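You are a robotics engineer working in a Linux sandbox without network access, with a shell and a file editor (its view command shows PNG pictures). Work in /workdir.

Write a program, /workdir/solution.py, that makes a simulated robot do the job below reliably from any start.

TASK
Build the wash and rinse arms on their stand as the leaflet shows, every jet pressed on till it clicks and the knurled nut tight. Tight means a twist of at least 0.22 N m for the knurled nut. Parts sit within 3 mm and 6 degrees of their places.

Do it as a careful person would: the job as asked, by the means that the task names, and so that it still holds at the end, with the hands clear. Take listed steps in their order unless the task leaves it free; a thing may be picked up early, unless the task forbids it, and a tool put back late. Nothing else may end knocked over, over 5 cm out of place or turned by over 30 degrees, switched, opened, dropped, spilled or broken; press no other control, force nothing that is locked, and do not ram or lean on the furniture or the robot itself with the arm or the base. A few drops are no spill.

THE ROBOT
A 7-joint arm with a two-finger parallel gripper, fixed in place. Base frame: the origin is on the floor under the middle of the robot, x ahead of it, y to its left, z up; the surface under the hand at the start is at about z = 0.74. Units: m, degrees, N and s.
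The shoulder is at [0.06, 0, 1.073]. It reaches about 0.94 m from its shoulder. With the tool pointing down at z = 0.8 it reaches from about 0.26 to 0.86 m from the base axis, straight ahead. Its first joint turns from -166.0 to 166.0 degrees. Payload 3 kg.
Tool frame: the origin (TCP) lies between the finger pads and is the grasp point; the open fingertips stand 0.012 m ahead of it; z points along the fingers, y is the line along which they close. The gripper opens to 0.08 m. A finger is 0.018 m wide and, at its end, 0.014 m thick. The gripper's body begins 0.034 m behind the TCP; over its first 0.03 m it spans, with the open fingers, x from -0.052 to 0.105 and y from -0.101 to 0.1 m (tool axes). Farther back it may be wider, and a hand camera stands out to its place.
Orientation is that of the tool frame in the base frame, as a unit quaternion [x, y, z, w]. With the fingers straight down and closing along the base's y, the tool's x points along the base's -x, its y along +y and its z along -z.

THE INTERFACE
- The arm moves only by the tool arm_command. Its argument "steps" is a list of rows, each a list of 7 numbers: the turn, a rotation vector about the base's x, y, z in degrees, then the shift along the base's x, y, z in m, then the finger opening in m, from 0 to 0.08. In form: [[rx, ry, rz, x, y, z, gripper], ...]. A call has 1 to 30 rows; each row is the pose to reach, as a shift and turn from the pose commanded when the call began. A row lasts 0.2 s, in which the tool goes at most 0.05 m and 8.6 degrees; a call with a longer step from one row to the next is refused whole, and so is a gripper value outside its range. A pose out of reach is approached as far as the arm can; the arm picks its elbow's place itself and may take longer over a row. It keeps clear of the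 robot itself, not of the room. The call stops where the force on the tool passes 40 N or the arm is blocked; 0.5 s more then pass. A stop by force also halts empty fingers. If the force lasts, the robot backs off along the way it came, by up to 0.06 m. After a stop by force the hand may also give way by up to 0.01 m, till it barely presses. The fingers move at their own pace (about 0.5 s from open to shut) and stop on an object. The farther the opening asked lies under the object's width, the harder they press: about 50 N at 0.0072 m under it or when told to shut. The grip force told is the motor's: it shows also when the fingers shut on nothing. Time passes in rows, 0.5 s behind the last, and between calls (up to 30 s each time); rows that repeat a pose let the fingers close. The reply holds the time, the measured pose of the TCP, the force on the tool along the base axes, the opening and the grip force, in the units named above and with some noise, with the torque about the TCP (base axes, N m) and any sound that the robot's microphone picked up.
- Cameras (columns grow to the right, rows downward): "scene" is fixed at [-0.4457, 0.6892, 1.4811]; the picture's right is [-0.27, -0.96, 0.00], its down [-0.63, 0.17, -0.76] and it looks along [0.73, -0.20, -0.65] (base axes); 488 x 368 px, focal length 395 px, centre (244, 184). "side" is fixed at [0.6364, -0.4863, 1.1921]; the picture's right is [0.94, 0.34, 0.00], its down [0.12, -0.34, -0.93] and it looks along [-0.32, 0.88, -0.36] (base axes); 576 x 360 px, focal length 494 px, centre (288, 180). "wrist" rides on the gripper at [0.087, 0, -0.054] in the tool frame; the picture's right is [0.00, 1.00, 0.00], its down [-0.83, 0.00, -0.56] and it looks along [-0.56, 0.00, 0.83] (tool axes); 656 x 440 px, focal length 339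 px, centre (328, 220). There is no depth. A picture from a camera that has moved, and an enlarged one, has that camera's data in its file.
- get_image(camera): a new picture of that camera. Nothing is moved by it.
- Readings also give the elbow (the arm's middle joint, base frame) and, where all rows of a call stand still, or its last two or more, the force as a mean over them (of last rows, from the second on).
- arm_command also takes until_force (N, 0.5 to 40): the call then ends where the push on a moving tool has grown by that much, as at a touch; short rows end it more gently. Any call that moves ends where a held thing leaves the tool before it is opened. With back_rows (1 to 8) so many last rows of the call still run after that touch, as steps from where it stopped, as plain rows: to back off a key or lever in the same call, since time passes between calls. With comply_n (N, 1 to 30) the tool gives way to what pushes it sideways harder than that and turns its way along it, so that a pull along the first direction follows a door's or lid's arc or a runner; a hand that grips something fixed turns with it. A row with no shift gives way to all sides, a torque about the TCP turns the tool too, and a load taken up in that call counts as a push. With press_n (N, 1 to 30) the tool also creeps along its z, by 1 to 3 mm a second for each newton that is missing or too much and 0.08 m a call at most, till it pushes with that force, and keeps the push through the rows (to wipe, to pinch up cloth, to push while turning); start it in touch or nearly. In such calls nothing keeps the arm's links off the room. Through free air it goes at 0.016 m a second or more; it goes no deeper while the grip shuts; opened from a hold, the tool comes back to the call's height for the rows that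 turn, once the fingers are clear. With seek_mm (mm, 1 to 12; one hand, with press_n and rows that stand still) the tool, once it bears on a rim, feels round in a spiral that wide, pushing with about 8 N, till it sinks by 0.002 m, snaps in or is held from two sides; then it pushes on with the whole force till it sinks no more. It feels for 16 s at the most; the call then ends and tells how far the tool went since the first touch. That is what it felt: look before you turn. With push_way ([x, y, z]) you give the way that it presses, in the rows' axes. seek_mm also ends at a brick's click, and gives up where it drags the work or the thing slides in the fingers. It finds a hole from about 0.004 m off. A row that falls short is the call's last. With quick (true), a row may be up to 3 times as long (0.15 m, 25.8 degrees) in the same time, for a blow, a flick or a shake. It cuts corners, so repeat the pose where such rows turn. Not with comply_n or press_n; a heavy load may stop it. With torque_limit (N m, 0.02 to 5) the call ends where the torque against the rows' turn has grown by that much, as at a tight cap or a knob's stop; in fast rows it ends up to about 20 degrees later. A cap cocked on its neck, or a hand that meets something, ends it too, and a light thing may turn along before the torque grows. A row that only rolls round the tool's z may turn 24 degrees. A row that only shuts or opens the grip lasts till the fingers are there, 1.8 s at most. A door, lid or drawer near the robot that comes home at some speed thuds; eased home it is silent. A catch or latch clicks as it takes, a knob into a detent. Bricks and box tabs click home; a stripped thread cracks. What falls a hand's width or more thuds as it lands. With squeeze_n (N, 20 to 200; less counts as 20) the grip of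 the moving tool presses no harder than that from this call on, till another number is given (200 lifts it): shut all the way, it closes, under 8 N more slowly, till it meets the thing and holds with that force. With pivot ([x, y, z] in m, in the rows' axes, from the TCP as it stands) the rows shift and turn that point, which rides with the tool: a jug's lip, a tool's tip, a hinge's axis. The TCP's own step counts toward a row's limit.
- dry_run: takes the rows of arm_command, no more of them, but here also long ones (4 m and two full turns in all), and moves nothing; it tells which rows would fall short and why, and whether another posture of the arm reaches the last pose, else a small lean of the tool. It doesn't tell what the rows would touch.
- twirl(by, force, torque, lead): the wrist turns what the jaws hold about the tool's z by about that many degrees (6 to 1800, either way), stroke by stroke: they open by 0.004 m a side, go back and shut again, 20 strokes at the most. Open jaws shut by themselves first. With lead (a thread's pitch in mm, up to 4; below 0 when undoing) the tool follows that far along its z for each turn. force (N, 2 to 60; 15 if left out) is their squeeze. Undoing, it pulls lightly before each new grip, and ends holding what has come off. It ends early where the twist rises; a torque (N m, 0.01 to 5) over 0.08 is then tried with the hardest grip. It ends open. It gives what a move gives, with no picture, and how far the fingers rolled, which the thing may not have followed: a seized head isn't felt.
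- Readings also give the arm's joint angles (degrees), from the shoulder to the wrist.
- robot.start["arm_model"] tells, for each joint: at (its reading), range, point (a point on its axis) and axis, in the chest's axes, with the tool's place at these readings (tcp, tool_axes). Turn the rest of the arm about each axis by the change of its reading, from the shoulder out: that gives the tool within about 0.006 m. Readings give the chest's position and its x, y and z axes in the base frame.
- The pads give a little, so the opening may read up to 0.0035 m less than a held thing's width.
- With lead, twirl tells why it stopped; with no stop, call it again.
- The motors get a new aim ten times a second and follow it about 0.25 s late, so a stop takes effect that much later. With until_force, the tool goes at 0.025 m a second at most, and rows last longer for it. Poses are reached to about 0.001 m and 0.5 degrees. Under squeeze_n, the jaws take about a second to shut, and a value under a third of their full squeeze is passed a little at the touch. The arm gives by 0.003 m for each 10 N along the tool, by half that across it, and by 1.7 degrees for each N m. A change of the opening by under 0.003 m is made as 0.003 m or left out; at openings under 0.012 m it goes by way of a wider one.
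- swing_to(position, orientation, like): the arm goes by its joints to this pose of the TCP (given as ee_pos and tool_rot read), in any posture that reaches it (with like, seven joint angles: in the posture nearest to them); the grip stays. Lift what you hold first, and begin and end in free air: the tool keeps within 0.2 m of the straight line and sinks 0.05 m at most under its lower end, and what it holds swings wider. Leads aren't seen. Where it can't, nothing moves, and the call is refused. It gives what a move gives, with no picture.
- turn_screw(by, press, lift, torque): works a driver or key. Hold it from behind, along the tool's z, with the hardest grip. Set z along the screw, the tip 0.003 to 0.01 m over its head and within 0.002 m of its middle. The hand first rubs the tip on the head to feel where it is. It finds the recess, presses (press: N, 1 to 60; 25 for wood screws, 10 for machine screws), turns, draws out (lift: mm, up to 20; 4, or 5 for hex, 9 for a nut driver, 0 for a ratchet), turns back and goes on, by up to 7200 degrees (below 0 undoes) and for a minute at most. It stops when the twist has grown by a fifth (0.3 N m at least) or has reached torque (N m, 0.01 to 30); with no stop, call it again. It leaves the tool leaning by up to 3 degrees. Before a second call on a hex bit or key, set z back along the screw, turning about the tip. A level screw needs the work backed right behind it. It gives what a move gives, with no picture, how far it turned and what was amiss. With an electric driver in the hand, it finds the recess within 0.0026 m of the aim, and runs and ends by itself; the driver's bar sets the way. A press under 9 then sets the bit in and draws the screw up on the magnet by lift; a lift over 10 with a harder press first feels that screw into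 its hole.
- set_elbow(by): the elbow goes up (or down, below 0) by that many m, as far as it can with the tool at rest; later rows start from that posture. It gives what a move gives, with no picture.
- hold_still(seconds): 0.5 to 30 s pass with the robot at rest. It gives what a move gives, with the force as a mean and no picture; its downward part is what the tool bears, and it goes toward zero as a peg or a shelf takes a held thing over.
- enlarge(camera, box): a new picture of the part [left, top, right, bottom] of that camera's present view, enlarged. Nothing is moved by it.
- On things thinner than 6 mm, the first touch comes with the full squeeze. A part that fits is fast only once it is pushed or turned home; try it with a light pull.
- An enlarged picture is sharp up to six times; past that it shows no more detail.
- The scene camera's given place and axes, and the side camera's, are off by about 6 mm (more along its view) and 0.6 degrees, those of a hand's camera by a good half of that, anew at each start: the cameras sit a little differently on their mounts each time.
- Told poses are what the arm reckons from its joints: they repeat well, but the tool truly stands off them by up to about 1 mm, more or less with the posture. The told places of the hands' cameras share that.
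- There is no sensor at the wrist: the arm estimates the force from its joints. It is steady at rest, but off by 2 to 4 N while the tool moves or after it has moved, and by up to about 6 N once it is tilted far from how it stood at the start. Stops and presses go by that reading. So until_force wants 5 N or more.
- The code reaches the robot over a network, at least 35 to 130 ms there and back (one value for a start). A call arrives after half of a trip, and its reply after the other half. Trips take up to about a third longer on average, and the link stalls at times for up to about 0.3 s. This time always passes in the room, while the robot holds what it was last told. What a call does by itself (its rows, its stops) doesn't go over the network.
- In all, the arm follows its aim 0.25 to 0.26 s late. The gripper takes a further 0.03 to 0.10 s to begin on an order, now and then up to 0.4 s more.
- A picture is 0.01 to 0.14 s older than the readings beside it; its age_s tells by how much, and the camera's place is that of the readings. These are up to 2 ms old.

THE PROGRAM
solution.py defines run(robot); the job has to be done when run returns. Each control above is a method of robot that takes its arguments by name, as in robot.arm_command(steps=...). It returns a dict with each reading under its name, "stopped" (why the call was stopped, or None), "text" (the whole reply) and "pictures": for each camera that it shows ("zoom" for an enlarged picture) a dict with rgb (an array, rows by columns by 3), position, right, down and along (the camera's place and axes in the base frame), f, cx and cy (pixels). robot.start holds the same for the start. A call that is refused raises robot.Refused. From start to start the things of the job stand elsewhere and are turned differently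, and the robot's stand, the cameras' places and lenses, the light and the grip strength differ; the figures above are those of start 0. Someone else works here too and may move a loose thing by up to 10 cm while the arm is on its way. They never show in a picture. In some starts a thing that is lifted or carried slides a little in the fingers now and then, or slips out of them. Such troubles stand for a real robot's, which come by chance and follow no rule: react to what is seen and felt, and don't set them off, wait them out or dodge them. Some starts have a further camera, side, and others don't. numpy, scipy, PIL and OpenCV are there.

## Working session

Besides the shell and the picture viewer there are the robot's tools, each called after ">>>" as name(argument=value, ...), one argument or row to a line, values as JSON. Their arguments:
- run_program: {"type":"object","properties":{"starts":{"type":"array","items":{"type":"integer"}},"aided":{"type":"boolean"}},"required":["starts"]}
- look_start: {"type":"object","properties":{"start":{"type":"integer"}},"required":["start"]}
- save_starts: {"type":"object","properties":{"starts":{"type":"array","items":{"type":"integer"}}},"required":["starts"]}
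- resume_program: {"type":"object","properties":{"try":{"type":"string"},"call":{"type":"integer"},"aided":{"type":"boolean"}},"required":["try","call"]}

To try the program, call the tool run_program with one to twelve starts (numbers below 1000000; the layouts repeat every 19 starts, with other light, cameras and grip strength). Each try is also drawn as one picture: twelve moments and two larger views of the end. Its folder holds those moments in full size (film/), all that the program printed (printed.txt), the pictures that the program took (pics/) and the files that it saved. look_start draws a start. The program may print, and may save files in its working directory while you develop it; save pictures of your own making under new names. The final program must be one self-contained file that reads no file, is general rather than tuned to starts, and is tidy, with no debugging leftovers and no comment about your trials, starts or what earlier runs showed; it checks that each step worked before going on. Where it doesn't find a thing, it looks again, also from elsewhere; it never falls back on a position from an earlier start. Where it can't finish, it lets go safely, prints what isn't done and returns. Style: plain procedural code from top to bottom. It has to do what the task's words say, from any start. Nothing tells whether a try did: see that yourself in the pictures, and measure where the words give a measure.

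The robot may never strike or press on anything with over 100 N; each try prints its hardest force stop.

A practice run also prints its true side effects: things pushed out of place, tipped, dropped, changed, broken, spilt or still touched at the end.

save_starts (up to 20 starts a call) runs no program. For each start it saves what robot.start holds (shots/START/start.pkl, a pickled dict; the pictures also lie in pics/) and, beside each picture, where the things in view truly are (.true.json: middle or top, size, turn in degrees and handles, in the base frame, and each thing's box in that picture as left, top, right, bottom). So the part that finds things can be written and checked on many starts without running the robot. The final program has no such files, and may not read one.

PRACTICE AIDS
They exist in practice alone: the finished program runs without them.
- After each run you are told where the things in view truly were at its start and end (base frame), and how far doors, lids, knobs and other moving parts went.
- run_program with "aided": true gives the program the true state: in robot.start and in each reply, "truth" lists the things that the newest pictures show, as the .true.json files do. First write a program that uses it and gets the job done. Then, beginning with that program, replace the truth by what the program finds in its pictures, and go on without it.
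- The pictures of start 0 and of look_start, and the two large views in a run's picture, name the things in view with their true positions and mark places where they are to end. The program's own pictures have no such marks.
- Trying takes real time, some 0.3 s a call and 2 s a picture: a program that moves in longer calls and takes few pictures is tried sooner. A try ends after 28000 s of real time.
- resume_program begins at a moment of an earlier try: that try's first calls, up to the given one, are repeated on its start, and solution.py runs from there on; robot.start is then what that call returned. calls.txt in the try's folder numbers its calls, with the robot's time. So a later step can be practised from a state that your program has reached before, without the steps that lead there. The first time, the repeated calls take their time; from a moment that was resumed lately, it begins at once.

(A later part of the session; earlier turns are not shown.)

```bash
cd /workdir && cat src/e_scene.py src/f_parts.py
```

```text
# ---------------------------------------------------------------- finding the stand

def colours(view):
    """The smoothed red, green and blue of a view."""
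    return np.moveaxis(softened(view)[0] + 4, 2, 0)


def steel_blue(view):
    red, green, blue = colours(view)
    return (blue > 1.45 * red) & (green > 1.15 * red) & (blue > 1.1 * green) & (blue < 2 * green)


def spot_stand(job, views):
    """Likely poses of the stand, from the blue crosses in the views, with a score each."""
    area = make_area(shift(z=job.table), (-500, 1000), (-950, 950), 5)
    points = grid(np.arange(-170, 171, 5), np.arange(-145, 146, 5), [0])[:, :2]
    outside = np.minimum((abs(points) - (144, 25)).max(1), (abs(points) - (25, 120)).max(1))
    weight = (outside < 0) / np.sum(outside < 0) - 0.7 * (outside > 10) / np.sum(outside > 10)
    found = []
    for view in views:
        layer = np.nan_to_num(flatten(view, steel_blue(view), area, 12))
        found += sweep(area, [layer], points, lambda yaw: [weight], range(0, 180, 4))
    return sorted(found, key=lambda entry: -entry[0])


def facing(stand, direction):
    """Of the stand's two like poses, the one whose y axis is nearer to that direction."""
    return stand if abs(wrap(heading(stand[:3, 1]) - direction)) < 90 else stand @ spin("z", 180)


def viewpoint(job, target, distance, side, tilt):
    """The tool pose that has the camera look at a target, from the robot's side turned by side."""
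    tool = pointing((0, 0, 0), bearing(job, target) + 180 + side, tilt)
    return frame(target - carry(tool @ job.mount, (0, 0, distance))) @ tool


def sighting(view, found, jitter):
    """A fit in the camera's frame, with weights that allow for the jitter of the tool's pose."""
    lever = np.eye(6)
    lever[:3, 3:] = np.radians(np.cross(np.eye(3), (found.pose - view.tool)[:3, 3])).T
    spread = inv(found.firmness) + lever @ np.diag(np.repeat(jitter, 3) ** 2) @ lever.T
    return view.tool, inv(view.pose) @ found.pose, np.linalg.cholesky(inv(spread)).T


def find_pads(views):
    """The tool's pose as the pads show it."""
    tool, marks = views[0].tool, finger_marks(views[0].width)
    fits = [fit(marks, tool @ shift(z=z), views, (1.5, 1, 0.6), (1, 1, 2, 0.01, 0.01, 0.01), tool[:3, :3])
            for z in np.arange(-9, 9.1, 1.5)]
    return max(fits, key=lambda found: found.score)


def calibrate(job, stand_looks, finger_looks):
    """Finds how the wrist camera really sits, and the stand's pose, from looks at stand and fingers."""
    views, told_mount = sum(stand_looks + finger_looks, []), job.told_mount

    def told_misses(x):
        tools = [nudge(view.told, x[:6]) @ inv(nudge(told_mount, x[6:])) for view in views]
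        return np.concatenate([difference(tool, view.read) * [1, 1, 1, 5, 5, 5]
                               for tool, view in zip(tools, views)] + [0.02 * x])

    def mount_misses(x):
        mount, stand = nudge(job.told_mount, x[:6]), nudge(job.stand, np.r_[x[6:9], 0, 0, x[9]])
        misses = [weights @ difference(tool @ mount @ seen, stand) for tool, seen, weights in stands]
        misses += [difference(tool @ mount @ seen, tool)[:3] / 0.2 for tool, seen in pads]
        return np.concatenate(misses + [x[:6] / [5, 5, 5, 0.4, 0.4, 0.4], [(stand[2, 3] - TABLE) / 3]])

    x = least_squares(told_misses, np.zeros(12)).x
    job.told_error, job.told_mount = x[:6], nudge(told_mount, x[6:])
    for reaches in ((12, 8, 5, 3, 1.5, 1), (2, 1, 0.7), (1, 0.7, 0.5)):
        stands, pads = [], []
        for view in views:
            place_view(job, view)
        for group in stand_looks:
            found = fit(STAND, job.stand, group, reaches, (10, 10, 10, 2, 2, 3))
            if found.score > 0.4:
                stands.append(sighting(group[0], found, (0.2, 0.04)))
        if len(stands) < 3:
            raise Setback("the stand isn't seen clearly")
        for group in finger_looks if reaches[0] < 3 else ():
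            found = find_pads(group)
            if found.score > 0.6:
                pads.append((group[0].tool, inv(group[0].pose) @ found.pose))
        x = least_squares(mount_misses, np.zeros(10), loss="soft_l1").x
        job.mount, job.stand = nudge(job.told_mount, x[:6]), nudge(job.stand, np.r_[x[6:9], 0, 0, x[9]])
    job.table = job.stand[2, 3]


def place_of(job, step):
    """A step's place on the stand, given how the arms that are on it have settled."""
    model, carrier, place = step
    return job.arms[carrier.name] @ place if carrier else job.arms.get(model.name, place)


def built(job, stand=None):
    """The stand and the parts on it, each with its pose."""
    stand = job.stand if stand is None else stand
    return [(STAND, stand)] + [(step[0], stand @ place_of(job, step)) for step in STEPS[:job.done]]


def fit_stand(job, views, guess, reaches, slack):
    """Fits the stand and the parts on it as one, but for what the next part may hide."""
    parts, guess = built(job, np.eye(4)), at_height(guess, job.table)
    whole = shape([solid for model, pose in parts for solid in placed(model, pose)],
                  [(carry(pose, loop), side) for model, pose in parts for loop, side in model.lines], STAND.floor)
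    coming = [(step[0], guess @ place_of(job, step)) for step in STEPS[job.done:][:1]]
    return fit(whole, guess, views, reaches, slack, others=coming)


def search_stand(job):
    """Looks from high up, where the fixed cameras suggest and then all round, till the stand shows."""
    cameras = [camera for camera in job.robot.start["pictures"] if camera != "wrist"]
    views = [make_view(job.robot.get_image(camera=camera)["pictures"][camera]) for camera in cameras]
    targets = [pose[:3, 3] for _, pose in spot_stand(job, views + look(job))]
    targets += [carry(spin("z", angle), (600, 0, job.table)) for angle in range(90, -91, -30)]
    move(job, at_height(job.aim, max(job.aim[2, 3], job.table + 150)), 45)
    move(job, aloft(job, job.aim, UPRIGHT), 45)
    for target in targets:
        if not swing(job, viewpoint(job, target, 480, 0, 8)):
            continue
        views = look(job)
        _, guess = spot_stand(job, views)[0]
        guess = facing(guess, bearing(job, guess[:3, 3]) if job.stand is None else heading(job.stand[:3, 1]))
        slack = (15, 15, 8 if job.home is None else 1, 0.001, 0.001, 5)
        fits = [fit_stand(job, views, guess @ frame(offset), (10, 6, 4, 3, 2), slack)
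                for offset in grid(range(-24, 25, 12), range(-24, 25, 12), [0])]
        found = max(fits, key=lambda found: found.score)
        if found.score > 0.42:
            job.stand = found.pose
            return views
    raise Setback("the stand isn't in sight")


def start_up(job):
    """Finds the stand, and calibrates the wrist camera on it and on the fingers."""
    stand_looks, finger_looks = [search_stand(job)], []
    for distance, side, tilt in ((270, 120, -10), (250, 55, 15), (270, -10, -15), (250, -70, 15)):
        stand_looks.append(go_look(job, carry(job.stand, (0, 0, 45)), distance, side, tilt, 150))
    for width in (25, 60):
        set_opening(job, width)
        finger_looks.append(look(job, job.aim[:3, 3], width + 15))
    calibrate(job, [group for group in stand_looks if group], finger_looks)
    job.home = job.stand


def track_stand(job, views):
    """Brings the stand's pose up to date. Tells whether it is still about where it was."""
    found = fit_stand(job, views, job.stand, (5, 3, 1.5, 1), (3, 3, 0.4, 0.001, 0.001, 1))
    if found.score < 0.36:
        return False
    others = built(job, found.pose)[1:] + [(step[0], found.pose @ place_of(job, step)) for step in STEPS[job.done:][:1]]
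    job.stand = fit(STAND, found.pose, views, (1.2, 0.9, 0.7), (1, 1, 0.3, 0.001, 0.001, 0.5), others=others).pose
    return True


def find_stand(job):
    """Looks whether the stand is in its place, and finds it anew if it isn't."""
    if job.setbacks % 3 == 2:
        search_stand(job)
    for side in (0, 50, -50):
        if track_stand(job, go_look(job, carry(job.stand, (0, 0, 45)), 280, side, 0, 200)):
            return
        search_stand(job)
    raise Setback("the stand isn't seen clearly")

# ---------------------------------------------------------------- finding the parts

def obstacles(job, without=None):
    things = built(job) + job.furniture
    things += [(part.model, part.pose) for part in job.loose if part is not without and part.exact]
    solids = []
    for model, pose in things:
        solids += [thinned(solid) for solid in placed(model, pose)]
    for part in job.loose:
        if part is not without and not part.exact:
            reach = part.model.radius + 4
            solids.append(carry(part.pose, lathe([(reach, 0), (reach, part.model.half + 3)], corners=10)))
    return solids


def surface(job, points):
    """The height of the table, mat, pedestal or stand's foot under each point."""
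    height = np.full(np.shape(points)[:-1], job.table)
    for model, pose in job.furniture[1:] + [(STAND, job.stand)]:
        for solid in model.solids[:2]:
            over = (abs(carry(inv(pose), points)[..., :2]) < solid.max(0)[:2]).all(-1)
            height = np.maximum(height, over * carry(pose, solid)[:, 2].max())
    return height


def go_look(job, target, distance, side, tilt, size=None):
    """Looks at a target from as near to the wanted viewpoint as the hand can get."""
    room, hand = make_room(job, obstacles(job)), hand_points(job.opening)
    changes = grid((0, 40, 80, 130), (0, -20, 20, -40, 40), (0, -15, 15, -30))
    for farther, aside, tipped in changes[np.argsort(norm(changes / (2, 1, 1), axis=1), kind="stable")]:
        tool = viewpoint(job, target, distance + farther, side + aside, tilt + tipped)
        eye = (tool @ job.mount)[:3, 3]
        sight = np.c_[np.linspace(target + 45 * unit(eye - target), eye, 12), np.full(12, 5)]
        if (clearance(room, np.eye(4), sight) > 0 and clearance(room, tool, hand) > 15
                and reachable(job, room, tool) is not None and travel(job, tool)):
            return look(job, None if size is None else target, size)
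    return []


def hide(views, things):
    for view in views:
        for model, pose in things:
            view.blind |= cover(view, placed(model, pose), 1)


def find_furniture(job, views, area):
    """The leaflet, by its lower edge, and the two mats."""
    behind = make_area(job.home, (-500, 500), (100, 420), 2.5)
    _, pose = spot_rim(views, grid((-210, 210), [0], [5.5]), behind, np.arange(-45, 45), 1)[0]
    leaflet = fit(LEAFLET, pose, views, (20, 12, 6, 4, 2.5, 1.5), (20, 5, 0.01, 0.001, 0.001, 2), pose[:3, :3])
    job.furniture = [(LEAFLET, leaflet.pose)] + [thing for thing in job.furniture if thing[0] is PEDESTAL]
    hide(views, job.furniture[:1] + built(job))
    for _, pose in spot_rim(views, MAT.solids[0][[1, 3, 7, 5]], area, np.arange(0, 180, 2), 2):
        job.furniture.append((MAT, fit(MAT, pose, views, (6, 4, 2.5, 1.5), (5, 5, 0.01, 0.001, 0.001, 2)).pose))


def find_arm(model, views, area):
    middle, sketch = shift(z=8 + model.half), shape(model.solids, [(model.rim, 1)], floor=0)
    spots = spot_rim(views, carry(middle, model.rim), area, np.arange(0, 180, 2), 5)
    fits = [fit(sketch, pose @ middle, views, (6, 4, 2.5, 1.5), (8, 5, 4, 3, 4, 2), pose[:3, :3])
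            for _, pose in spots]
    return max(fits, key=lambda found: found.score)


def tones(image):
    """Brightness, red less green and blue less green, as logarithms."""
    return np.log(image + 15.0) @ [[1 / 3, 1, 0], [1 / 3, -1, -1], [1 / 3, 0, 1]]


def table_maps(views, area, height):
    """Maps of the colour, of how it stands out from its surroundings, and of the edges."""
    backgrounds = []
    for view in views:
        span = 52 * view.f * -view.pose[2, 2] / (view.pose[2, 3] - area.corner[2, 3])
        backgrounds.append(cv2.medianBlur(view.rgb, 2 * int(span / 2) + 1))
    images = [softened(view)[0] for view in views]
    contrast = [np.log((image + 15) / (background + 15.0)) for image, background in zip(images, backgrounds)]
    return Record(area=area, height=height, tone=mosaic(views, map(tones, images), area, height),
                  odd=np.minimum(norm(mosaic(views, contrast, area, height), axis=2) / 0.8, 1),
                  edges=edge_maps(views, area, height))


def spot_round(job, model, maps, count):
    """The places that are most like a round part in colour and outline, with a score each."""
    tint, spread = model.tint
    likeness = maps.odd * np.exp(-0.5 * (((maps.tone - job.table_tone - tint) / spread) ** 2).sum(2))
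    radius = round(model.radius / maps.area.cell)
    steps = np.arange(-3 * radius, 3 * radius + 1) * maps.area.cell / model.radius
    offsets = steps + 1j * steps[:, None]
    disc, around = abs(offsets) < 1, abs(abs(offsets) - 2.35) < 0.65
    rim = (abs(abs(offsets) - 1.15) < 0.35) * np.exp(2j * np.angle(offsets))
    roundness = cv2.filter2D(maps.edges[0], -1, rim.real) + cv2.filter2D(maps.edges[1], -1, rim.imag)
    score = (cv2.filter2D(likeness, -1, disc / disc.sum()) * np.maximum(roundness, 0) / abs(rim).sum()
             * np.exp(-3 * cv2.filter2D(maps.odd, -1, around / around.sum())))
    return [(score[row, column], carry(maps.area.corner, (column * maps.area.cell, row * maps.area.cell, 0)))
            for column, row in peaks(score, 4 * radius - 1, count)]


def beside(point, places):
    return any(norm((place - point)[:2]) < 15 for place in places)


def list_parts(job, views):
    """Works out what lies where from views of the whole table."""
    area = make_area(job.home, (-600, 600), (-340, 420), 2.5)
    find_furniture(job, views, area)
    wanted = [model for model, _, _ in STEPS[job.done:]]
    known, job.loose = job.loose, []
    for model in (LONG_ARM, SHORT_ARM):
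        if model in wanted:
            found = find_arm(model, views, area)
            job.loose.append(Record(model=model, pose=found.pose, exact=True, score=found.score))
            hide(views, [(model, found.pose)])
    maps = table_maps(views, make_area(job.home, (-600, 600), (-340, 420), 2), 14)
    job.table_tone = np.median(maps.tone[maps.tone[..., 0] > 0], axis=0)
    for model in (RED_JET, BLUE_JET, NUT, BLACK_JET, WASHER, BUSH):
        spots = spot_round(job, model, maps, 10) if model in wanted else []
        before = [part.pose[:3, 3] for part in known if part.model is model]
        taken = [part.pose[:3, 3] for part in job.loose] + [place for kind, place in job.barren if kind is model]
        spots = sorted(((score * (1 + 2 * beside(point, before)), point) for score, point in spots
                        if score > 0.012 and not beside(point, taken)), key=lambda spot: -spot[0])
        for score, point in spots[:wanted.count(model)]:
            point[2] = surface(job, point) + model.half + 8 * (model is WASHER)
            job.loose.append(Record(model=model, pose=frame(point), exact=False, score=score))


def survey(job):
    """Looks over the whole table, from other sides each time."""
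    job.surveys += 1
    sides, views = np.array((-45, 0, 45)) + (-15, 0, 20)[job.surveys % 3], []
    for k, x in enumerate((-330, 0, 330)):
        for side in sides[::(-1) ** k]:
            views += go_look(job, carry(job.home, (x, 10, 0)), 430, side, 8)
    list_parts(job, views)


def upright(model, pose):
    """The like pose of a turned part that has its y axis level and, if both ends are alike, z up."""
    if model.family == "arm":
        return pose
    if model.family == "collar" and lean(pose) > 90:
        pose = pose @ spin("x", 180)
    return frame(pose[:3, 3]) @ spin("z", heading(pose[:3, 2])) @ spin("y", lean(pose))


def first_guesses(job, part, looks, thorough):
    """Poses from which to start matching a part."""
    model, centre = part.model, part.pose[:3, 3]
    if model.family == "arm":
        return [part.pose] + [level(part.pose) @ shift(x) @ spin("x", roll) @ spin("y", pitch)
                              for x in (-5, 5) for roll in (-15, 0, 15) for pitch in (-2, 2)]
    area, spots = make_area(shift(*centre[:2], job.table), (-75, 75), (-75, 75), 1.5), [(0, centre)]
    for height in model.half + np.array((0, 4, 8, 16)):
        maps = table_maps([group[0] for group in looks], area, height)
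        spots += [(score, point + (0, 0, height)) for score, point in spot_round(job, model, maps, 4)
                  if norm((point - centre)[:2]) < 22]
    points = [max(spots, key=lambda spot: spot[0])[1]]
    points += [np.r_[points[0][:2], surface(job, points[0]) + model.half], centre]
    if thorough:
        points += list(np.r_[centre[:2], job.table + model.half] + grid((-8, 0, 8), (-8, 0, 8), (0, 8)))
    points = [point for k, point in enumerate(points) if all(norm(point - other) > 3 for other in points[:k])]
    return [frame(point) @ spin("z", yaw) @ spin("y", rest) for point in points for rest in model.rests
            for yaw in range(0, 360, 36 if 30 < rest < 180 else 90 if rest % 180 else 360)]


def match_part(job, part, looks, thorough):
    """The best match for a part in close views, and how far it leads a match that lies otherwise."""
    model, arm = part.model, part.model.family == "arm"
    views = sum(looks, []) if arm else [group[1] for group in looks]
    mats = [thing for thing in job.furniture if thing[0] is MAT]
    fits = [fit(model, guess, views, (5, 3.5, 2.2), (5, 5, 5, 15, 15, 15))
            for guess in first_guesses(job, part, looks, thorough)]
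    fits = [fit(model, found.pose, views, (2, 1.5, 1, 0.7), (2, 2, 2, 10, 10, 10), others=mats)
            for found in sorted(fits, key=lambda found: -found.score)[:8]]
    for found in fits:
        found.pose = upright(model, found.pose)
        points = part_points(model, found.pose)[:, :3]
        gap = np.min(points[:, 2] - surface(job, points))
        found.score -= 0.03 * np.clip(abs(gap) - 1.5, 0, 4) * (model is not WASHER)
    best = max(fits, key=lambda found: found.score)
    rivals = [found.score for found in fits if found.pose[:3, 2] @ best.pose[:3, 2] < 0.94
              and (model.family != "collar" or found.pose[:3, 2] @ best.pose[:3, 2] > -0.94)]
    return best, best.score - max(rivals, default=0)


def mistaken(job, model, pose, views):
    """Whether a jet's colour is that of another kind."""
    pixels = np.vstack([view.rgb[cover(view, placed(model, pose))] for view in views])
    hue = (np.median(tones(pixels), axis=0) - job.table_tone)[1:]
    return model is not min((BLACK_JET, RED_JET, BLUE_JET), key=lambda jet: norm(hue - jet.tint[0][1:]))


def examine(job, part):
    """Finds a loose part's exact pose from close by."""
    distance, size = (260, 170) if part.model.family == "arm" else (180, 70)
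    looks, found = [], None
    for side, tilt in ((-50, -10), (50, 5), (130, 0), (-130, 0), (0, 20)):
        group = go_look(job, part.pose[:3, 3], distance, side + 7 * (job.surveys % 3), tilt, size)
        looks += [group] * bool(group)
        if group and len(looks) > 1:
            found, lead = match_part(job, part, looks, False)
            if found.score < 0.5:
                found, lead = match_part(job, part, looks, True)
            if found.score > 0.4 and lead > 0.08 or found.score < 0.2 and len(looks) > 2:
                break
    if not found:
        raise Setback(f"the {part.model.name} can't be looked at")
    if found.score < 0.3 or part.model.family == "jet" and mistaken(job, part.model, found.pose, looks[0]):
        job.barren.append((part.model, part.pose[:3, 3]))
        raise Setback(f"no {part.model.name} lies where one was seen")
    part.pose, part.exact = found.pose, True
```

```bash
cd /workdir && cat src/g_handling.py
```

```text
# ---------------------------------------------------------------- taking and setting down

def work_left(model, tilt):
    """What it costs to leave a part at this lean: little if it then falls upright."""
    tilt = abs(wrap(tilt))
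    if model.family == "collar":
        tilt = min(tilt, 180 - tilt)
    return tilt if tilt < 31 else 120 + abs(tilt - 90)


def grips(model):
    """Ways to close on a part: the frame between the fingers, the width, the line that they press
    on, and the cost of the grip."""
    width, middle = 2 * model.radius, shift(z=np.mean(model.flank))
    flank = grid([0], [0], np.linspace(min(model.flank), max(model.flank), 21))
    if model.family == "arm":
        sides = [spin("z", yaw) @ shift(-model.hub - 16) for yaw in (0, 180)]
    else:
        sides = [middle @ spin("z", yaw) for yaw in range(0, 360, 15)]
    ways = [(side @ spin("y", -tilt), width, carry(side @ inv(middle), flank),
             abs(tilt) if abs(tilt) <= SLANT else 100 + work_left(model, tilt - np.clip(tilt, -27, 44)))
            for side in sides for tilt in range(-180, 180, 5)]
    if 90 in getattr(model, "rests", ()):
        ways += [(spin("x", end) @ spin("y", tilt), 2 * model.half, grid(np.linspace(-3, 3, 21), [0], [0]), 350)
                 for end in (90, -90) for tilt in range(0, 360, 10)]
    return ways


def near_room(job, point, without=None):
    """The obstacles that a hand at that point could meet."""
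    return make_room(job, [solid for solid in obstacles(job, without) if norm(
        np.maximum(abs(solid.mean(0) - point) - np.ptp(solid, axis=0) / 2, 0)[:2]) < 300])


def holds(part, room, tool, width, line_pressed):
    """Ways to shift and open the hand at a grip so that it's clear and holds, each with a cost."""
    ahead = unit(np.cross(tool[:3, 1], (0, 0, -1)))
    up, found = np.cross(tool[:3, 1], ahead), []
    for aside in (0, -2.5, 2.5, -5, 5):
        start = frame(aside * ahead) @ tool @ shift(z=-part.model.depth)
        for gap, extra in ((16, 0), (10, 6), (6, 20)):
            points = np.vstack([hand_points(width + gap), hand_points(width)])
            lift = lift_needed(room, start, points, up)
            pose = frame(lift * up) @ start
            pressed = carry(inv(pose) @ part.pose, line_pressed)
            outside = norm(np.maximum(abs(pressed[:, ::2] - (0, 2.5)) - (7.5, 8), 0), axis=1)
            overlap = np.mean(np.interp(outside, (0, 1.5, 3.2), (1, 0.4, 0.12), right=0)) * norm(pressed[-1] - pressed[0])
            if overlap > 0.6:
                found.append((30 / overlap + 1.5 * abs(aside) + lift + extra, pose, width + gap))
            if lift == 0 or lift > 30:
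                break
    return sorted(found, key=lambda hold: hold[0])


def plan_grasp(job, part, straight):
    """The best grasp of a part. Straight asks for one along its axis, where there is a choice."""
    room, options, best = near_room(job, part.pose[:3, 3], part), [], Record(cost=np.inf)
    liked = attitude(job.aim)[0] + 50 * part.tries
    for grip, width, line_pressed, work in grips(part.model):
        tool = part.pose @ grip @ spin("x", 180)
        if tool[2, 2] < -0.55 and abs(tool[2, 1]) < 0.42:
            yaw, tilt, roll = attitude(tool)
            cost = work * (1 + 2 * straight) + abs(roll) / 2 + abs(tilt) / 10 + abs(wrap(yaw - liked)) / 40
            options += [(cost, work, tool, width, line_pressed)] * bool(tilt > -36)
    for cost, work, tool, width, line_pressed in sorted(options, key=lambda option: option[0]):
        if cost + 6 > best.cost:
            break
        if reachable(job, room, raised(tool @ shift(z=-10), 5)) is None:
            continue
        for extra, pose, opening in holds(part, room, tool, width, line_pressed)[:4]:
            if cost + extra < best.cost and reachable(job, room, pose) is not None and accessible(job, raised(pose, 35)):
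                best = Record(cost=cost + extra, tool=pose, opening=opening, width=width, ready=work < 100)
    if best.cost == np.inf:
        raise Setback(f"the fingers can't get at the {part.model.name}")
    return best


def steer(job, goal):
    """The aim that brings the tool to a pose, given how far it stands off its aim now."""
    return frame(np.clip((job.aim - tool_pose(job))[:3, 3], -1.5, 1.5)) @ goal


def pick(job, part, grasp):
    """Grasps a part, after a last look at it, and lifts it."""
    model = part.model
    set_opening(job, grasp.opening)
    if not travel(job, raised(grasp.tool, 35)):
        raise Setback(f"there is no free way to the {model.name}")
    views = look(job, part.pose[:3, 3], 130 if model.family == "arm" else 60)
    found = fit(model, part.pose, views[1:], (2.5, 1.5, 1, 0.7), (1.5, 1.5, 0.2, 0.5, 0.5, 0.5),
                others=[thing for thing in job.furniture if thing[0] is MAT])
    if found.score < 0.25:
        raise Setback(f"the {model.name} has been moved")
    tool = frame((found.pose - part.pose)[:3, 3] * (1, 1, 0)) @ grasp.tool
    move(job, steer(job, raised(tool, 22)))
    if touch(job, steer(job, tool), 10, 4) and tool_pose(job)[2, 3] > tool[2, 3] + 2:
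        raise Setback(f"the fingers met something beside the {model.name}")
    set_opening(job, grasp.width - 11)
    width, pose = 1000 * job.reading["width"], inv(tool_pose(job)) @ found.pose
    if not -4 < width - grasp.width < 2.5:
        set_opening(job, grasp.opening)
        raise Setback(f"the fingers missed the {model.name}")
    job.loose.remove(part)
    if model is WASHER and part.pose[2, 3] > surface(job, part.pose[:3, 3]) + 7:
        job.furniture.append((PEDESTAL, level(part.pose)))
    job.held = Record(model=model, pose=shift(y=-pose[1, 3]) @ pose, width=width, tries=part.tries)
    move(job, raised(job.aim, 30), 10)


def check_grip(job, views):
    """Measures how the part really sits in the fingers, and masks it in the views."""
    held, tool = job.held, views[0].tool
    expected, axes = tool @ held.pose, tool[:3, :3]
    found = fit(held.model, expected, views[1:], (1.5, 1, 0.7, 0.5), (1, 0.4, 0.3, 0.7, 2, 1), axes)
    slid = [fit(held.model, nudge(expected, np.r_[axes @ (x, 0, z), tilt * axes[:, 1]]), views[1:],
                (3, 2, 1.2, 0.7, 0.5), (3, 0.4, 3, 0.7, 8, 1), axes)
            for x, z, tilt in grid((-3, 3), (-2, 2, 6), (-15, 0, 15))]
    found = max([found] + [other for other in slid if other.score > found.score + 0.06],
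                key=lambda other: other.score)
    held.pose = inv(tool) @ found.pose
    hide(views, [(held.model, found.pose)])
    return found.score > 0.25


def look_at_grip(job):
    return look(job, (job.aim @ job.held.pose)[:3, 3], 2.6 * getattr(job.held.model, "hub", 13 + job.held.model.radius / 2))


def free_spots(job, model):
    """Places on the mats that are clear of other things and well within reach, the nearest first."""
    spots = np.vstack([carry(pose, grid(np.arange(-60, 61, 20), np.arange(-130, 131, 20), [8]))
                       for kind, pose in job.furniture if kind is MAT])
    taken = np.vstack([part_points(part.model, part.pose)[:, :2] for part in job.loose]
                      + [[pose[:2, 3] for kind, pose in job.furniture if kind is PEDESTAL] + [(0, 0)]])
    crowding = np.maximum(45 + model.radius - norm(spots[:, None, :2] - taken, axis=2).min(1), 0)
    stretch = np.maximum(abs(norm((spots - carry(job.arm.chest, job.arm.points[0]))[:, :2], axis=1) - 550) - 120, 0)
    return spots[np.argsort(norm((spots - job.aim[:3, 3])[:, :2], axis=1) + 20 * crowding + 6 * stretch)]


def plan_set_down(job):
    """The tool pose that leaves the held part on a mat, as near to upright as can be."""
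    held, options = job.held, []
    part, hand = part_points(held.model, held.pose), hand_points(held.width + 10)
    for tilt in np.arange(-35, 56, 1.0):
        tool = pointing((0, 0, 0), 0, tilt)
        lowest = min(carry(tool, part[:, :3])[:, 2].min(), np.min(carry(tool, hand[:, :3])[:, 2] - hand[:, 3]))
        drop = carry(tool, part[:, :3])[:, 2].min() - lowest
        cost = work_left(held.model, lean(tool @ held.pose)) + 8 * drop + abs(tilt) / 10
        options.append((cost, shift(*-(tool @ held.pose)[:2, 3], 0.4 - lowest) @ tool))
    stance = min(options, key=lambda option: option[0])[1]
    turns = sorted(range(-180, 180, 20), key=abs)
    for spot in free_spots(job, held.model)[:60]:
        room = near_room(job, spot)
        for tool in (frame(spot) @ spin("z", attitude(job.aim)[0] + angle) @ stance for angle in turns):
            if (clearance(room, raised(tool, 4), np.vstack([hand, part])) > 3
                    and all(reachable(job, room, raised(tool, z)) is not None for z in (0, 30))
                    and accessible(job, raised(tool, 12))):
                return tool
    raise Setback(f"there is no room to set the {held.model.name} down")


def release(job, gap=10):
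    """Opens the fingers off the held part, and returns the part as it then lies."""
    held, job.held = job.held, None
    set_opening(job, held.width + gap)
    return Record(model=held.model, pose=tool_pose(job) @ held.pose, exact=False, tries=held.tries + 1)


def set_down(job):
    check_grip(job, look_at_grip(job))
    tool = plan_set_down(job)
    if not travel(job, raised(tool, 12)):
        raise Setback(f"there is no free way to set the {job.held.model.name} down")
    touch(job, steer(job, tool), 7)
    part = release(job)
    part.pose = part.pose if part.model.family == "arm" else frame(part.pose[:3, 3])
    job.loose.append(part)
    move(job, raised(job.aim, 30), 10)
    return part


def fetch(job, model, straight):
    """Gets a part of this kind into the fingers, standing it up first if need be."""
    parts = [part for part in job.loose if part.model is model]
    if not parts:
        raise Setback(f"no {model.name} is in sight")
    parts.sort(key=lambda part: norm((part.pose - job.stand)[:3, 3]))
    part = parts[job.setbacks % len(parts)]
    part.tries = job.setbacks
    for _ in range(6):
        examine(job, part)
        grasp = plan_grasp(job, part, straight)
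        pick(job, part, grasp)
        if grasp.ready:
            return
        part = set_down(job)
    raise Setback(f"the {model.name} won't stand up")
```

```bash
cd /workdir && cat src/h_assembly.py src/y_main.py; cat dev/z_log.py; cat build.sh show.sh resume.sh
```

```text
# ---------------------------------------------------------------- building

def seat(job, step):
    """Where a step's part belongs, and how far above that it first meets its nipple or the spindle."""
    model, carrier, place = step
    return job.stand @ place_of(job, step), 8 if carrier else SPINDLE_TOP + model.half - place[2, 3]


def sight_seat(job, step, views):
    """Brings the stand's pose, and that of the arm that carries a step's part, up to date."""
    if not track_stand(job, views):
        return False
    arm = step[1]
    if arm:
        pose, others = job.stand @ job.arms[arm.name], [thing for thing in built(job) if thing[0] is not arm]
        found = fit(arm, pose, views, (3, 2, 1.2, 0.7, 0.5), (0.5, 0.5, 0.2, 0.2, 0.05, 1), pose[:3, :3], others)
        if found.score < 0.25:
            return False
        job.arms[arm.name] = inv(job.stand) @ found.pose
    return True


def lowest_release(job, step, tool):
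    """The tool pose, at or above this one, at which the hand is clear of the spindle and the stack."""
    model, carrier, _ = step
    if model.family in ("arm", "jet"):
        return tool
    tips = carry(tool, grid((-9, 9), [0], [12]))[:, 2].min()
    bottom = seat(job, step)[0][2, 3] - model.half
    return raised(tool, max(0, bottom + 1 - tips, job.table + SPINDLE_TOP - 29 - tool[2, 3]))


def plan_mount(job, step):
    """The turn of the held part about its axis at which the hand can best bring it to its place."""
    model, carrier, place = step
    held, (target, entry), room = job.held, seat(job, step), near_room(job, job.stand[:3, 3])
    liked = heading((target - job.stand)[:3, 3]) if carrier else bearing(job, target[:3, 3]) + 180
    tools = {yaw: target @ spin("z", yaw) @ inv(held.pose)
             for yaw in range(0, 360, 180 if model.family == "arm" else 5)}
    for yaw, tool in sorted(tools.items(), key=lambda item: abs(wrap(attitude(item[1])[0] - liked))):
        low = lowest_release(job, step, tool)
        if (clearance(room, raised(low, 3), hand_points(held.width + 8)) > 0
                and reachable(job, room, tool) is not None and accessible(job, raised(tool, entry + 30))):
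            return yaw
    return None


def thread_on(job, step, tool, entry):
    """Feels the held part's bore onto its peg. The tool pose is the one with the part in its place."""
    needed = 1.3 if step[0] is NUT else 4.5
    for offset in OFFSETS:
        aim = frame(level(tool)[:3, :2] @ offset) @ tool
        move(job, steer(job, raised(aim, entry + 3)), 8)
        touch(job, steer(job, raised(aim, entry - needed - 1)))
        if tool_pose(job)[2, 3] < aim[2, 3] + entry - needed:
            return aim
        move(job, raised(job.aim, 3))
    raise Setback(f"the {step[0].name} doesn't go on")


def mount(job, step):
    """Carries the held part to its place, measures both, puts it on and lets go."""
    model = step[0]
    for attempt in range(4):
        yaw, (target, entry) = plan_mount(job, step), seat(job, step)
        if yaw is None or not travel(job, raised(target @ spin("z", yaw) @ inv(job.held.pose), entry + 30)):
            raise Setback(f"the {model.name} can't be put on as it is held")
        before, views = job.held.pose, look_at_grip(job)
        if not check_grip(job, views):
            raise Setback(f"the {model.name} sits oddly in the fingers")
        views = [views[0], look(job, raised(target, entry - model.half)[:3, 3], 70)[1]]
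        hide(views, [(model, views[0].tool @ job.held.pose)])
        if not sight_seat(job, step, views):
            find_stand(job)
        elif norm(difference(job.held.pose, before)[3:]) < 4:
            break
    else:
        raise Setback(f"the place for the {model.name} isn't seen clearly")
    target, entry = seat(job, step)
    tool = target @ spin("z", yaw) @ inv(job.held.pose)
    job.sounds, job.offered = "", True
    tool = thread_on(job, step, tool, entry)
    if model.family == "jet":
        touch(job, raised(tool, -4), 10, 1)
    elif model is not NUT:
        touch(job, steer(job, raised(lowest_release(job, step, tool), 0.5)), 10, 4)
    release(job, 8)
    move(job, raised(job.aim, 25), 10)


def clicked(job):
    return "snap" in job.sounds


def press_jet(job, step):
    """Presses a jet with the shut fingertips, harder and harder, till it clicks.

    An arm tips when it is pressed beyond its rest, so the hand yields sideways to keep the jet straight.
    """
    top, room = carry(seat(job, step)[0], (0, 0, step[0].half + 12)), near_room(job, job.stand[:3, 3])
    for angle in sorted(range(-180, 180, 15), key=abs):
        tip = pointing(top, attitude(job.aim)[0] + angle)
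        if clearance(room, tip, hand_points(0)) > 0 and travel(job, raised(tip, 15)):
            break
    else:
        raise Setback(f"the fingers can't get at the {step[0].name}")
    set_opening(job, 0)
    move(job, steer(job, raised(tip, 4)))
    follow(job, [job.aim] * 3)
    unloaded, force = np.array(job.reading["mean force"]), np.zeros(3)
    for _ in range(14):
        deeper = np.clip((PRESS + 3 * job.setbacks - force[2]) / 4, 0, 3)
        goal = shift(*np.clip(0.13 * force[:2], -1.2, 1.2), -deeper) @ job.aim
        if follow(job, [goal] * 4) or clicked(job) or tool_pose(job)[2, 3] < tip[2, 3] - 7:
            break
        force = job.reading["mean force"] - unloaded
    move(job, raised(tip, 15), 5)
    if not clicked(job):
        raise Setback(f"the {step[0].name} doesn't click")


def find_seated(job, step):
    """Looks at a step's place. Returns the part's pose, there or higher up its peg, or None."""
    model, (target, entry) = step[0], seat(job, step)
    arm, looks = model.family == "arm", []
    for side in (-35, 45, 130):
        group = go_look(job, target[:3, 3], 260 if arm else 180, side, 10, 170 if arm or entry > 40 else 80)
        if not sight_seat(job, step, group):
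            continue
        looks.append(group if arm else group[1:])
        target = seat(job, step)[0]
        fits = [fit(model, raised(target, z), sum(looks, []), (2.5, 1.5, 1, 0.7), (0.3, 0.3, 2, 1.5, 1.5, 1),
                    others=built(job)) for z in np.arange(0, entry + 2, 3)]
        found = max(fits, key=lambda found: found.score)
        if found.score > 0.33 and len(looks) > 1 or found.score > 0.5 and clicked(job):
            return found.pose
    return None


def sits_right(job, step, pose):
    """Whether a part is in its place. A jet that has clicked only has to be on the right nipple."""
    error, latched = difference(pose, seat(job, step)[0]), step[0].family == "jet" and clicked(job)
    return norm(error[:3]) < 8 if latched else norm(error[:3]) < 2.8 and norm(error[3:]) < 5


def tighten_nut(job, step):
    """Runs the nut down its thread till it is seated and takes the torque."""
    tight, target = False, seat(job, step)[0]
    for _ in range(9):
        pose = find_seated(job, step)
        if pose is None:
            break
        height = pose[2, 3] - target[2, 3]
        if tight and height < 1.5:
            return
        set_opening(job, 2 * NUT.radius + 12)
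        tool = pointing(carry(seat(job, step)[0], (0, 0, height + np.mean(NUT.flank) + NUT.depth)),
                        bearing(job, target[:3, 3]) + 180)
        if not travel(job, raised(tool, 25)) or touch(job, steer(job, tool), 12, 4):
            raise Setback("the fingers can't get at the nut")
        job.reading = job.robot.twirl(by=1080, force=15, torque=TORQUE, lead=1.5)
        job.aim, job.opening = tool_pose(job), min(1000 * job.reading["width"], 80)
        tight = "torque asked for" in (job.reading["stopped"] or "")
        move(job, raised(job.aim, 25), 10)
    raise Setback("the nut doesn't come tight")


def build_step(job, step):
    """Fetches a step's part, puts it on and checks that it sits in its place."""
    model = step[0]
    pose = find_seated(job, step) if job.offered else None
    if pose is None and not (model.family == "jet" and clicked(job)):
        fetch(job, model, job.setbacks > 0)
        mount(job, step)
    elif pose is not None and model is not NUT and not sits_right(job, step, pose):
        part = Record(model=model, pose=pose, exact=True, tries=job.setbacks)
        job.loose.append(part)
        pick(job, part, plan_grasp(job, part, True))
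        mount(job, step)
    if model.family == "jet" and not clicked(job):
        press_jet(job, step)
    if model is NUT:
        tighten_nut(job, step)
    pose = find_seated(job, step)
    if pose is None or not sits_right(job, step, pose):
        raise Setback(f"the {model.name} doesn't sit in its place")
    if model.family == "arm":
        job.arms[model.name] = inv(job.stand) @ pose


def back_off(job):
    """Lifts the hand clear of the stand and empties it. A part that won't come along is let go."""
    if job.stand is not None and norm((job.aim - job.stand)[:2, 3]) < 200:
        clear = at_height(job.aim, max(job.aim[2, 3], job.table + 135))
        if touch(job, clear, 15, 5) and job.held:
            release(job)
    if job.held:
        set_down(job)


def leave(job):
    """Ends with the hand empty and clear. At worst a held part is lowered and left where it is."""
    try:
        back_off(job)
    except (Setback, job.robot.Refused):
        if job.held:
            touch(job, at_height(job.aim, job.table), 7, 4)
            release(job)
    if job.stand is not None:
        glide(job, route(job, job.aim, aloft(job, job.aim, UPRIGHT)) or [raised(job.aim, 40)])


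# ---------------------------------------------------------------- the job

def begin(robot):
    """The record of all that is known about the robot and the table."""
    model, start = robot.start["arm_model"], robot.start
    axes = Rotation.from_matrix(np.transpose(model["tool_axes"])).as_matrix()
    arm = Record(at=np.array(model["at"]), range=np.array(model["range"]), points=1000 * np.array(model["point"]),
                 axes=unit(np.array(model["axis"])), chest=frame(1000 * np.array(start["chest position"])),
                 tool=frame(1000 * np.array(model["tcp"]), axes))
    job = Record(robot=robot, arm=arm, reading=start, opening=80.0, held=None, sounds="",
                 table=TABLE, told_error=np.zeros(6), stand=None, home=None, furniture=[], loose=[], barren=[],
                 done=0, arms={}, offered=False, surveys=0, setbacks=0)
    job.aim = tool_pose(job)
    job.mount = job.told_mount = inv(job.aim) @ make_view(start["pictures"]["wrist"]).told
    return job


def run(robot):
    job = begin(robot)
    while job.done < len(STEPS) and job.setbacks < 10:
        try:
            if job.home is None:
                start_up(job)
                survey(job)
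            elif job.setbacks:
                back_off(job)
                set_opening(job, 50)
                find_stand(job)
                survey(job)
            build_step(job, STEPS[job.done])
            job.done += 1
            job.setbacks, job.barren, job.sounds, job.offered = 0, [], "", False
        except (Setback, robot.Refused) as trouble:
            print(f"Step {job.done + 1}: {trouble}")
            job.setbacks += 1
    try:
        leave(job)
    except (Setback, robot.Refused) as trouble:
        print(trouble)
    left = [model.name for model, _, _ in STEPS[job.done:]]
    print("Not done: " + ", ".join(left) if left else "All parts are on, and the nut is tight.")


import pickle as _pickle, time as _time, traceback as _tb
_L = open('log.txt', 'w'); _J = []; _N = [0, 0]
np.set_printoptions(suppress=True, precision=1, linewidth=200)
def _log(*a):
    print('%3d %5.0f' % (_N[0], _J[0].reading['time_s'] if _J else 0), *a, file=_L, flush=True)
def _wrap(name, after=None, before=None):
    f = globals()[name]
    def g(*a, **k):
        c = before(*a, **k) if before else None
        r = f(*a, **k)
        if after: after(r, c, *a, **k)
        return r
    globals()[name] = g
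def _rel(p): return (inv(_J[0].stand) @ p)[:3, 3]
def _pic(tag, views, items):
    ims = []
    for v in views:
        im = v.rgb[:, :, ::-1].copy()
        for k, (m, p) in enumerate(items):
            b, v.blind = v.blind, np.zeros_like(v.blind)
            P, _ = outline(m, p, v, 5); v.blind = b
            for u in project(v, P): cv2.circle(im, (int(u[0]*8-4), int(u[1]*8-4)), 5, [(0,255,255),(255,0,255),(0,255,0)][k%3], -1, cv2.LINE_AA, 3)
        ims.append(im)
    _N[1] += 1
    if ims: cv2.imwrite('d%03d_%s.jpg' % (_N[1], tag.replace(' ', '_')), np.hstack(ims))
    return 'd%03d' % _N[1]
class _Robot:
    def __init__(s, r): s._r = r; s.start = r.start; s.Refused = r.Refused
    def __getattr__(s, n):
        f = getattr(s._r, n)
        def g(**k):
            _N[0] += 1; r = f(**k)
            if r.get('heard') or r.get('stopped'): _log('   <', n, r.get('heard') or '', (r.get('stopped') or '').split('; the comm')[0].replace('the force on the tool changed by as much as was asked', 'touch').replace('stopped in ', '')[:70], 'z%.1f' % (1000*r['ee_pos'][2]-_J[0].table), r['wrist_force'], r.get('fingers rolled', ''))
            return r
        return g
_fits = []
_wrap('fit', lambda r, c, m, p, v, *a, **k: (_fits.append((m, p, v, r)), _fits.__delitem__(slice(0, -40))))
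_wrap('begin', lambda r, c, *a: _J.append(r))
_wrap('calibrate', lambda r, c, job, *a: _log('cal', job.stand[:3, 3], '%.1f' % heading(job.stand[:3, 0]), difference(job.mount, job.told_mount)))
_wrap('survey', lambda r, c, job: _log('survey', ' '.join('%s(%.0f,%.0f|%.2f)' % (p.model.name[:3], *_rel(p.pose)[:2], p.score) for p in job.loose)))
_last = {}
def _m(r, c, job, part, looks, th): _last['m'] = (r, looks); _log(' match', part.model.name, len(looks), th, '%.2f+%.2f' % (r[0].score, r[1]), _rel(r[0].pose), 'lean %.0f' % lean(r[0].pose), _pic('match', [g[1] for g in looks[-2:]], [(part.model, r[0].pose)]) if r[0].score < .5 else '')
_wrap('match_part', _m)
_wrap('plan_grasp', lambda r, c, job, part, s: _log(' grasp cost %.0f' % r.cost, attitude(r.tool), (inv(r.tool) @ part.pose)[:3, 3], 'open %.0f' % r.opening, r.ready, 'cpu %.1f' % (_time.process_time() - c)), lambda *a: _time.process_time())
_wrap('pick', lambda r, c, job, part, g: _log(' picked sc %.2f' % _fits[-1][3].score, difference(_fits[-1][3].pose, part.pose), 'w %.1f' % job.held.width))
def _g(r, c, job, views):
    tight = _fits[-19][3].score; best = max(f[3].score for f in _fits[-18:])
    _log(' grip %.2f/%.2f' % (tight, best), difference(job.held.pose, c), _pic('grip', views[1:], [(job.held.model, views[0].tool @ job.held.pose)]))
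_wrap('check_grip', _g, lambda job, v: job.held.pose)
def _s(r, c, job, step, views):
    t = seat(job, step)[0]
    if job.held: _log(' seat', r, ' '.join('%.2f' % f[3].score for f in _fits[-(3 if step[1] else 2):]), difference(t, c), _pic('seat', views[1:], built(job)))
_wrap('sight_seat', _s, lambda job, step, v: seat(job, step)[0])
_wrap('thread_on', lambda r, c, job, step, tool, e: _log(' threaded at', (inv(level(tool)) @ r)[:2, 3], 'yaw', attitude(tool)))
_wrap('plan_set_down', lambda r, c, job: _log(' set down', _rel(r), attitude(r), 'lean %.0f' % lean(r @ job.held.pose), 'cpu %.1f' % (_time.process_time() - c)), lambda *a: _time.process_time())
_wrap('release', None, lambda job, *a: _log(' release z%.1f' % (tool_pose(job)[2, 3] - job.table), job.reading['wrist_force'], np.round(job.reading['joint angles'])))
def _f(r, c, job, step):
    if r is None: _log(' seated None', _pic('none', _fits[-1][2][-2:], [(step[0], seat(job, step)[0])]))
    else:
        sc = [f[3].score for f in _fits if f[3].pose is r][0]
        _log(' seated %.2f' % sc, difference(r, seat(job, step)[0]), _pic('seated', _fits[-1][2][-1:], [(step[0], r)]))
_wrap('find_seated', _f)
_wrap('follow', lambda r, c, job, path, **k: job.opening == 0 and len(path) == 4 and _last.setdefault('p', []).append('%.0f/%.0f' % (job.reading['wrist_force'][2], norm(job.reading['wrist_force'][:2]))))
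_wrap('press_jet', lambda r, c, *a: _log(' press', *_last.pop('p', [])))
_wrap('search_stand', lambda r, c, job: _log('stand found', job.stand[:3, 3], '%.2f' % max(f[3].score for f in _fits[-25:])))
_M = {k: v for k, v in globals().items() if isinstance(v, Record) and hasattr(v, 'solids')}
def _dump(job, step):
    _log('STEP', job.done + 1, step[0].name, step[2][:3, 3])
    def plain(o):
        if isinstance(o, Record):
            k = next((k for k, v in _M.items() if v is o), None)
            return {'_model': k} if k else {'_rec': {a: plain(b) for a, b in vars(o).items() if a not in ('robot', 'reading')}}
        return type(o)(plain(x) for x in o) if type(o) in (list, tuple) else o
    _pickle.dump(plain(job), open('job%d.pkl' % _N[0], 'wb'))
def _undump(o):
    if isinstance(o, dict) and ('_model' in o or '_rec' in o): return _M[o['_model']] if '_model' in o else Record(**{a: _undump(b) for a, b in o['_rec'].items()})
    return type(o)(_undump(x) for x in o) if type(o) in (list, tuple) else o
_wrap('build_step', None, _dump)
_wrap('swing', lambda r, c, job, t: _log('  swing', r, c, 'to', np.round(job.reading['joint angles'])), lambda job, t: np.round(job.reading['joint angles']))
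_wrap('track_stand', lambda r, c, job, v: (not r or _fits[-2][3].score < .42 or norm(difference(job.stand, c)[:2]) > 2) and _log('  track', r, '%.2f' % _fits[-1 - r][3].score, len(v), difference(_fits[-1][3].pose, c)), lambda job, v: job.stand)
_wrap('travel', lambda r, c, job, g: (_time.process_time() - c > 1.5 or not r and _last.get('t') != _N[0]) and not _last.update(t=_N[0]) and _log('  travel', r, _rel(g), attitude(g), np.round(job.reading['joint angles']), 'cpu %.1f' % (_time.process_time() - c)), lambda *a: _time.process_time())
_init = Setback.__init__
def _sb(s, why): _init(s, why); _log('SETBACK', why)
Setback.__init__ = _sb
_run = run
def run(robot):
    try: _run(_Robot(robot))
    except Exception: _log(_tb.format_exc()); print(_tb.format_exc()[-900:])
    _log('END cpu %.0f' % _time.process_time())
#!/bin/bash
cd /workdir; if [ "$1" = final ]; then cat src/[a-y]*.py > solution.py; else cat src/[a-y]*.py dev/z_log.py $1 > solution.py; fi; python3 -m py_compile solution.py && wc -l solution.py; rm -rf __pycache__
#!/bin/bash
# show.sh run [before] : setbacks with context
for d in /workdir/runs/$1*; do echo "== $(basename $d) $(tail -1 $d/log.txt)"; grep -B${2:-3} -e SETBACK -e Traceback $d/log.txt | grep -v -e "^--" -e " swing " -e survey | cut -c1-${3:-140} | head -${4:-16}; done
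#!/bin/bash
# usage: resume.sh runfolder call  -> builds a dev solution that goes on from that STEP
cd /workdir; python3 - "$1" "$2" <<'P'
import sys,base64
b=base64.b64encode(open(f'runs/{sys.argv[1]}/job{sys.argv[2]}.pkl','rb').read()).decode()
open('tmp/resume.py','w').write(f"""
import base64
def begin(robot):
    job = _undump(_pickle.loads(base64.b64decode('{b}'))); job.robot, job.reading = robot, robot.start
    _J.append(job); _N[0] = {sys.argv[2]}
    return job
""")
P
./build.sh "tmp/resume.py $3"
```

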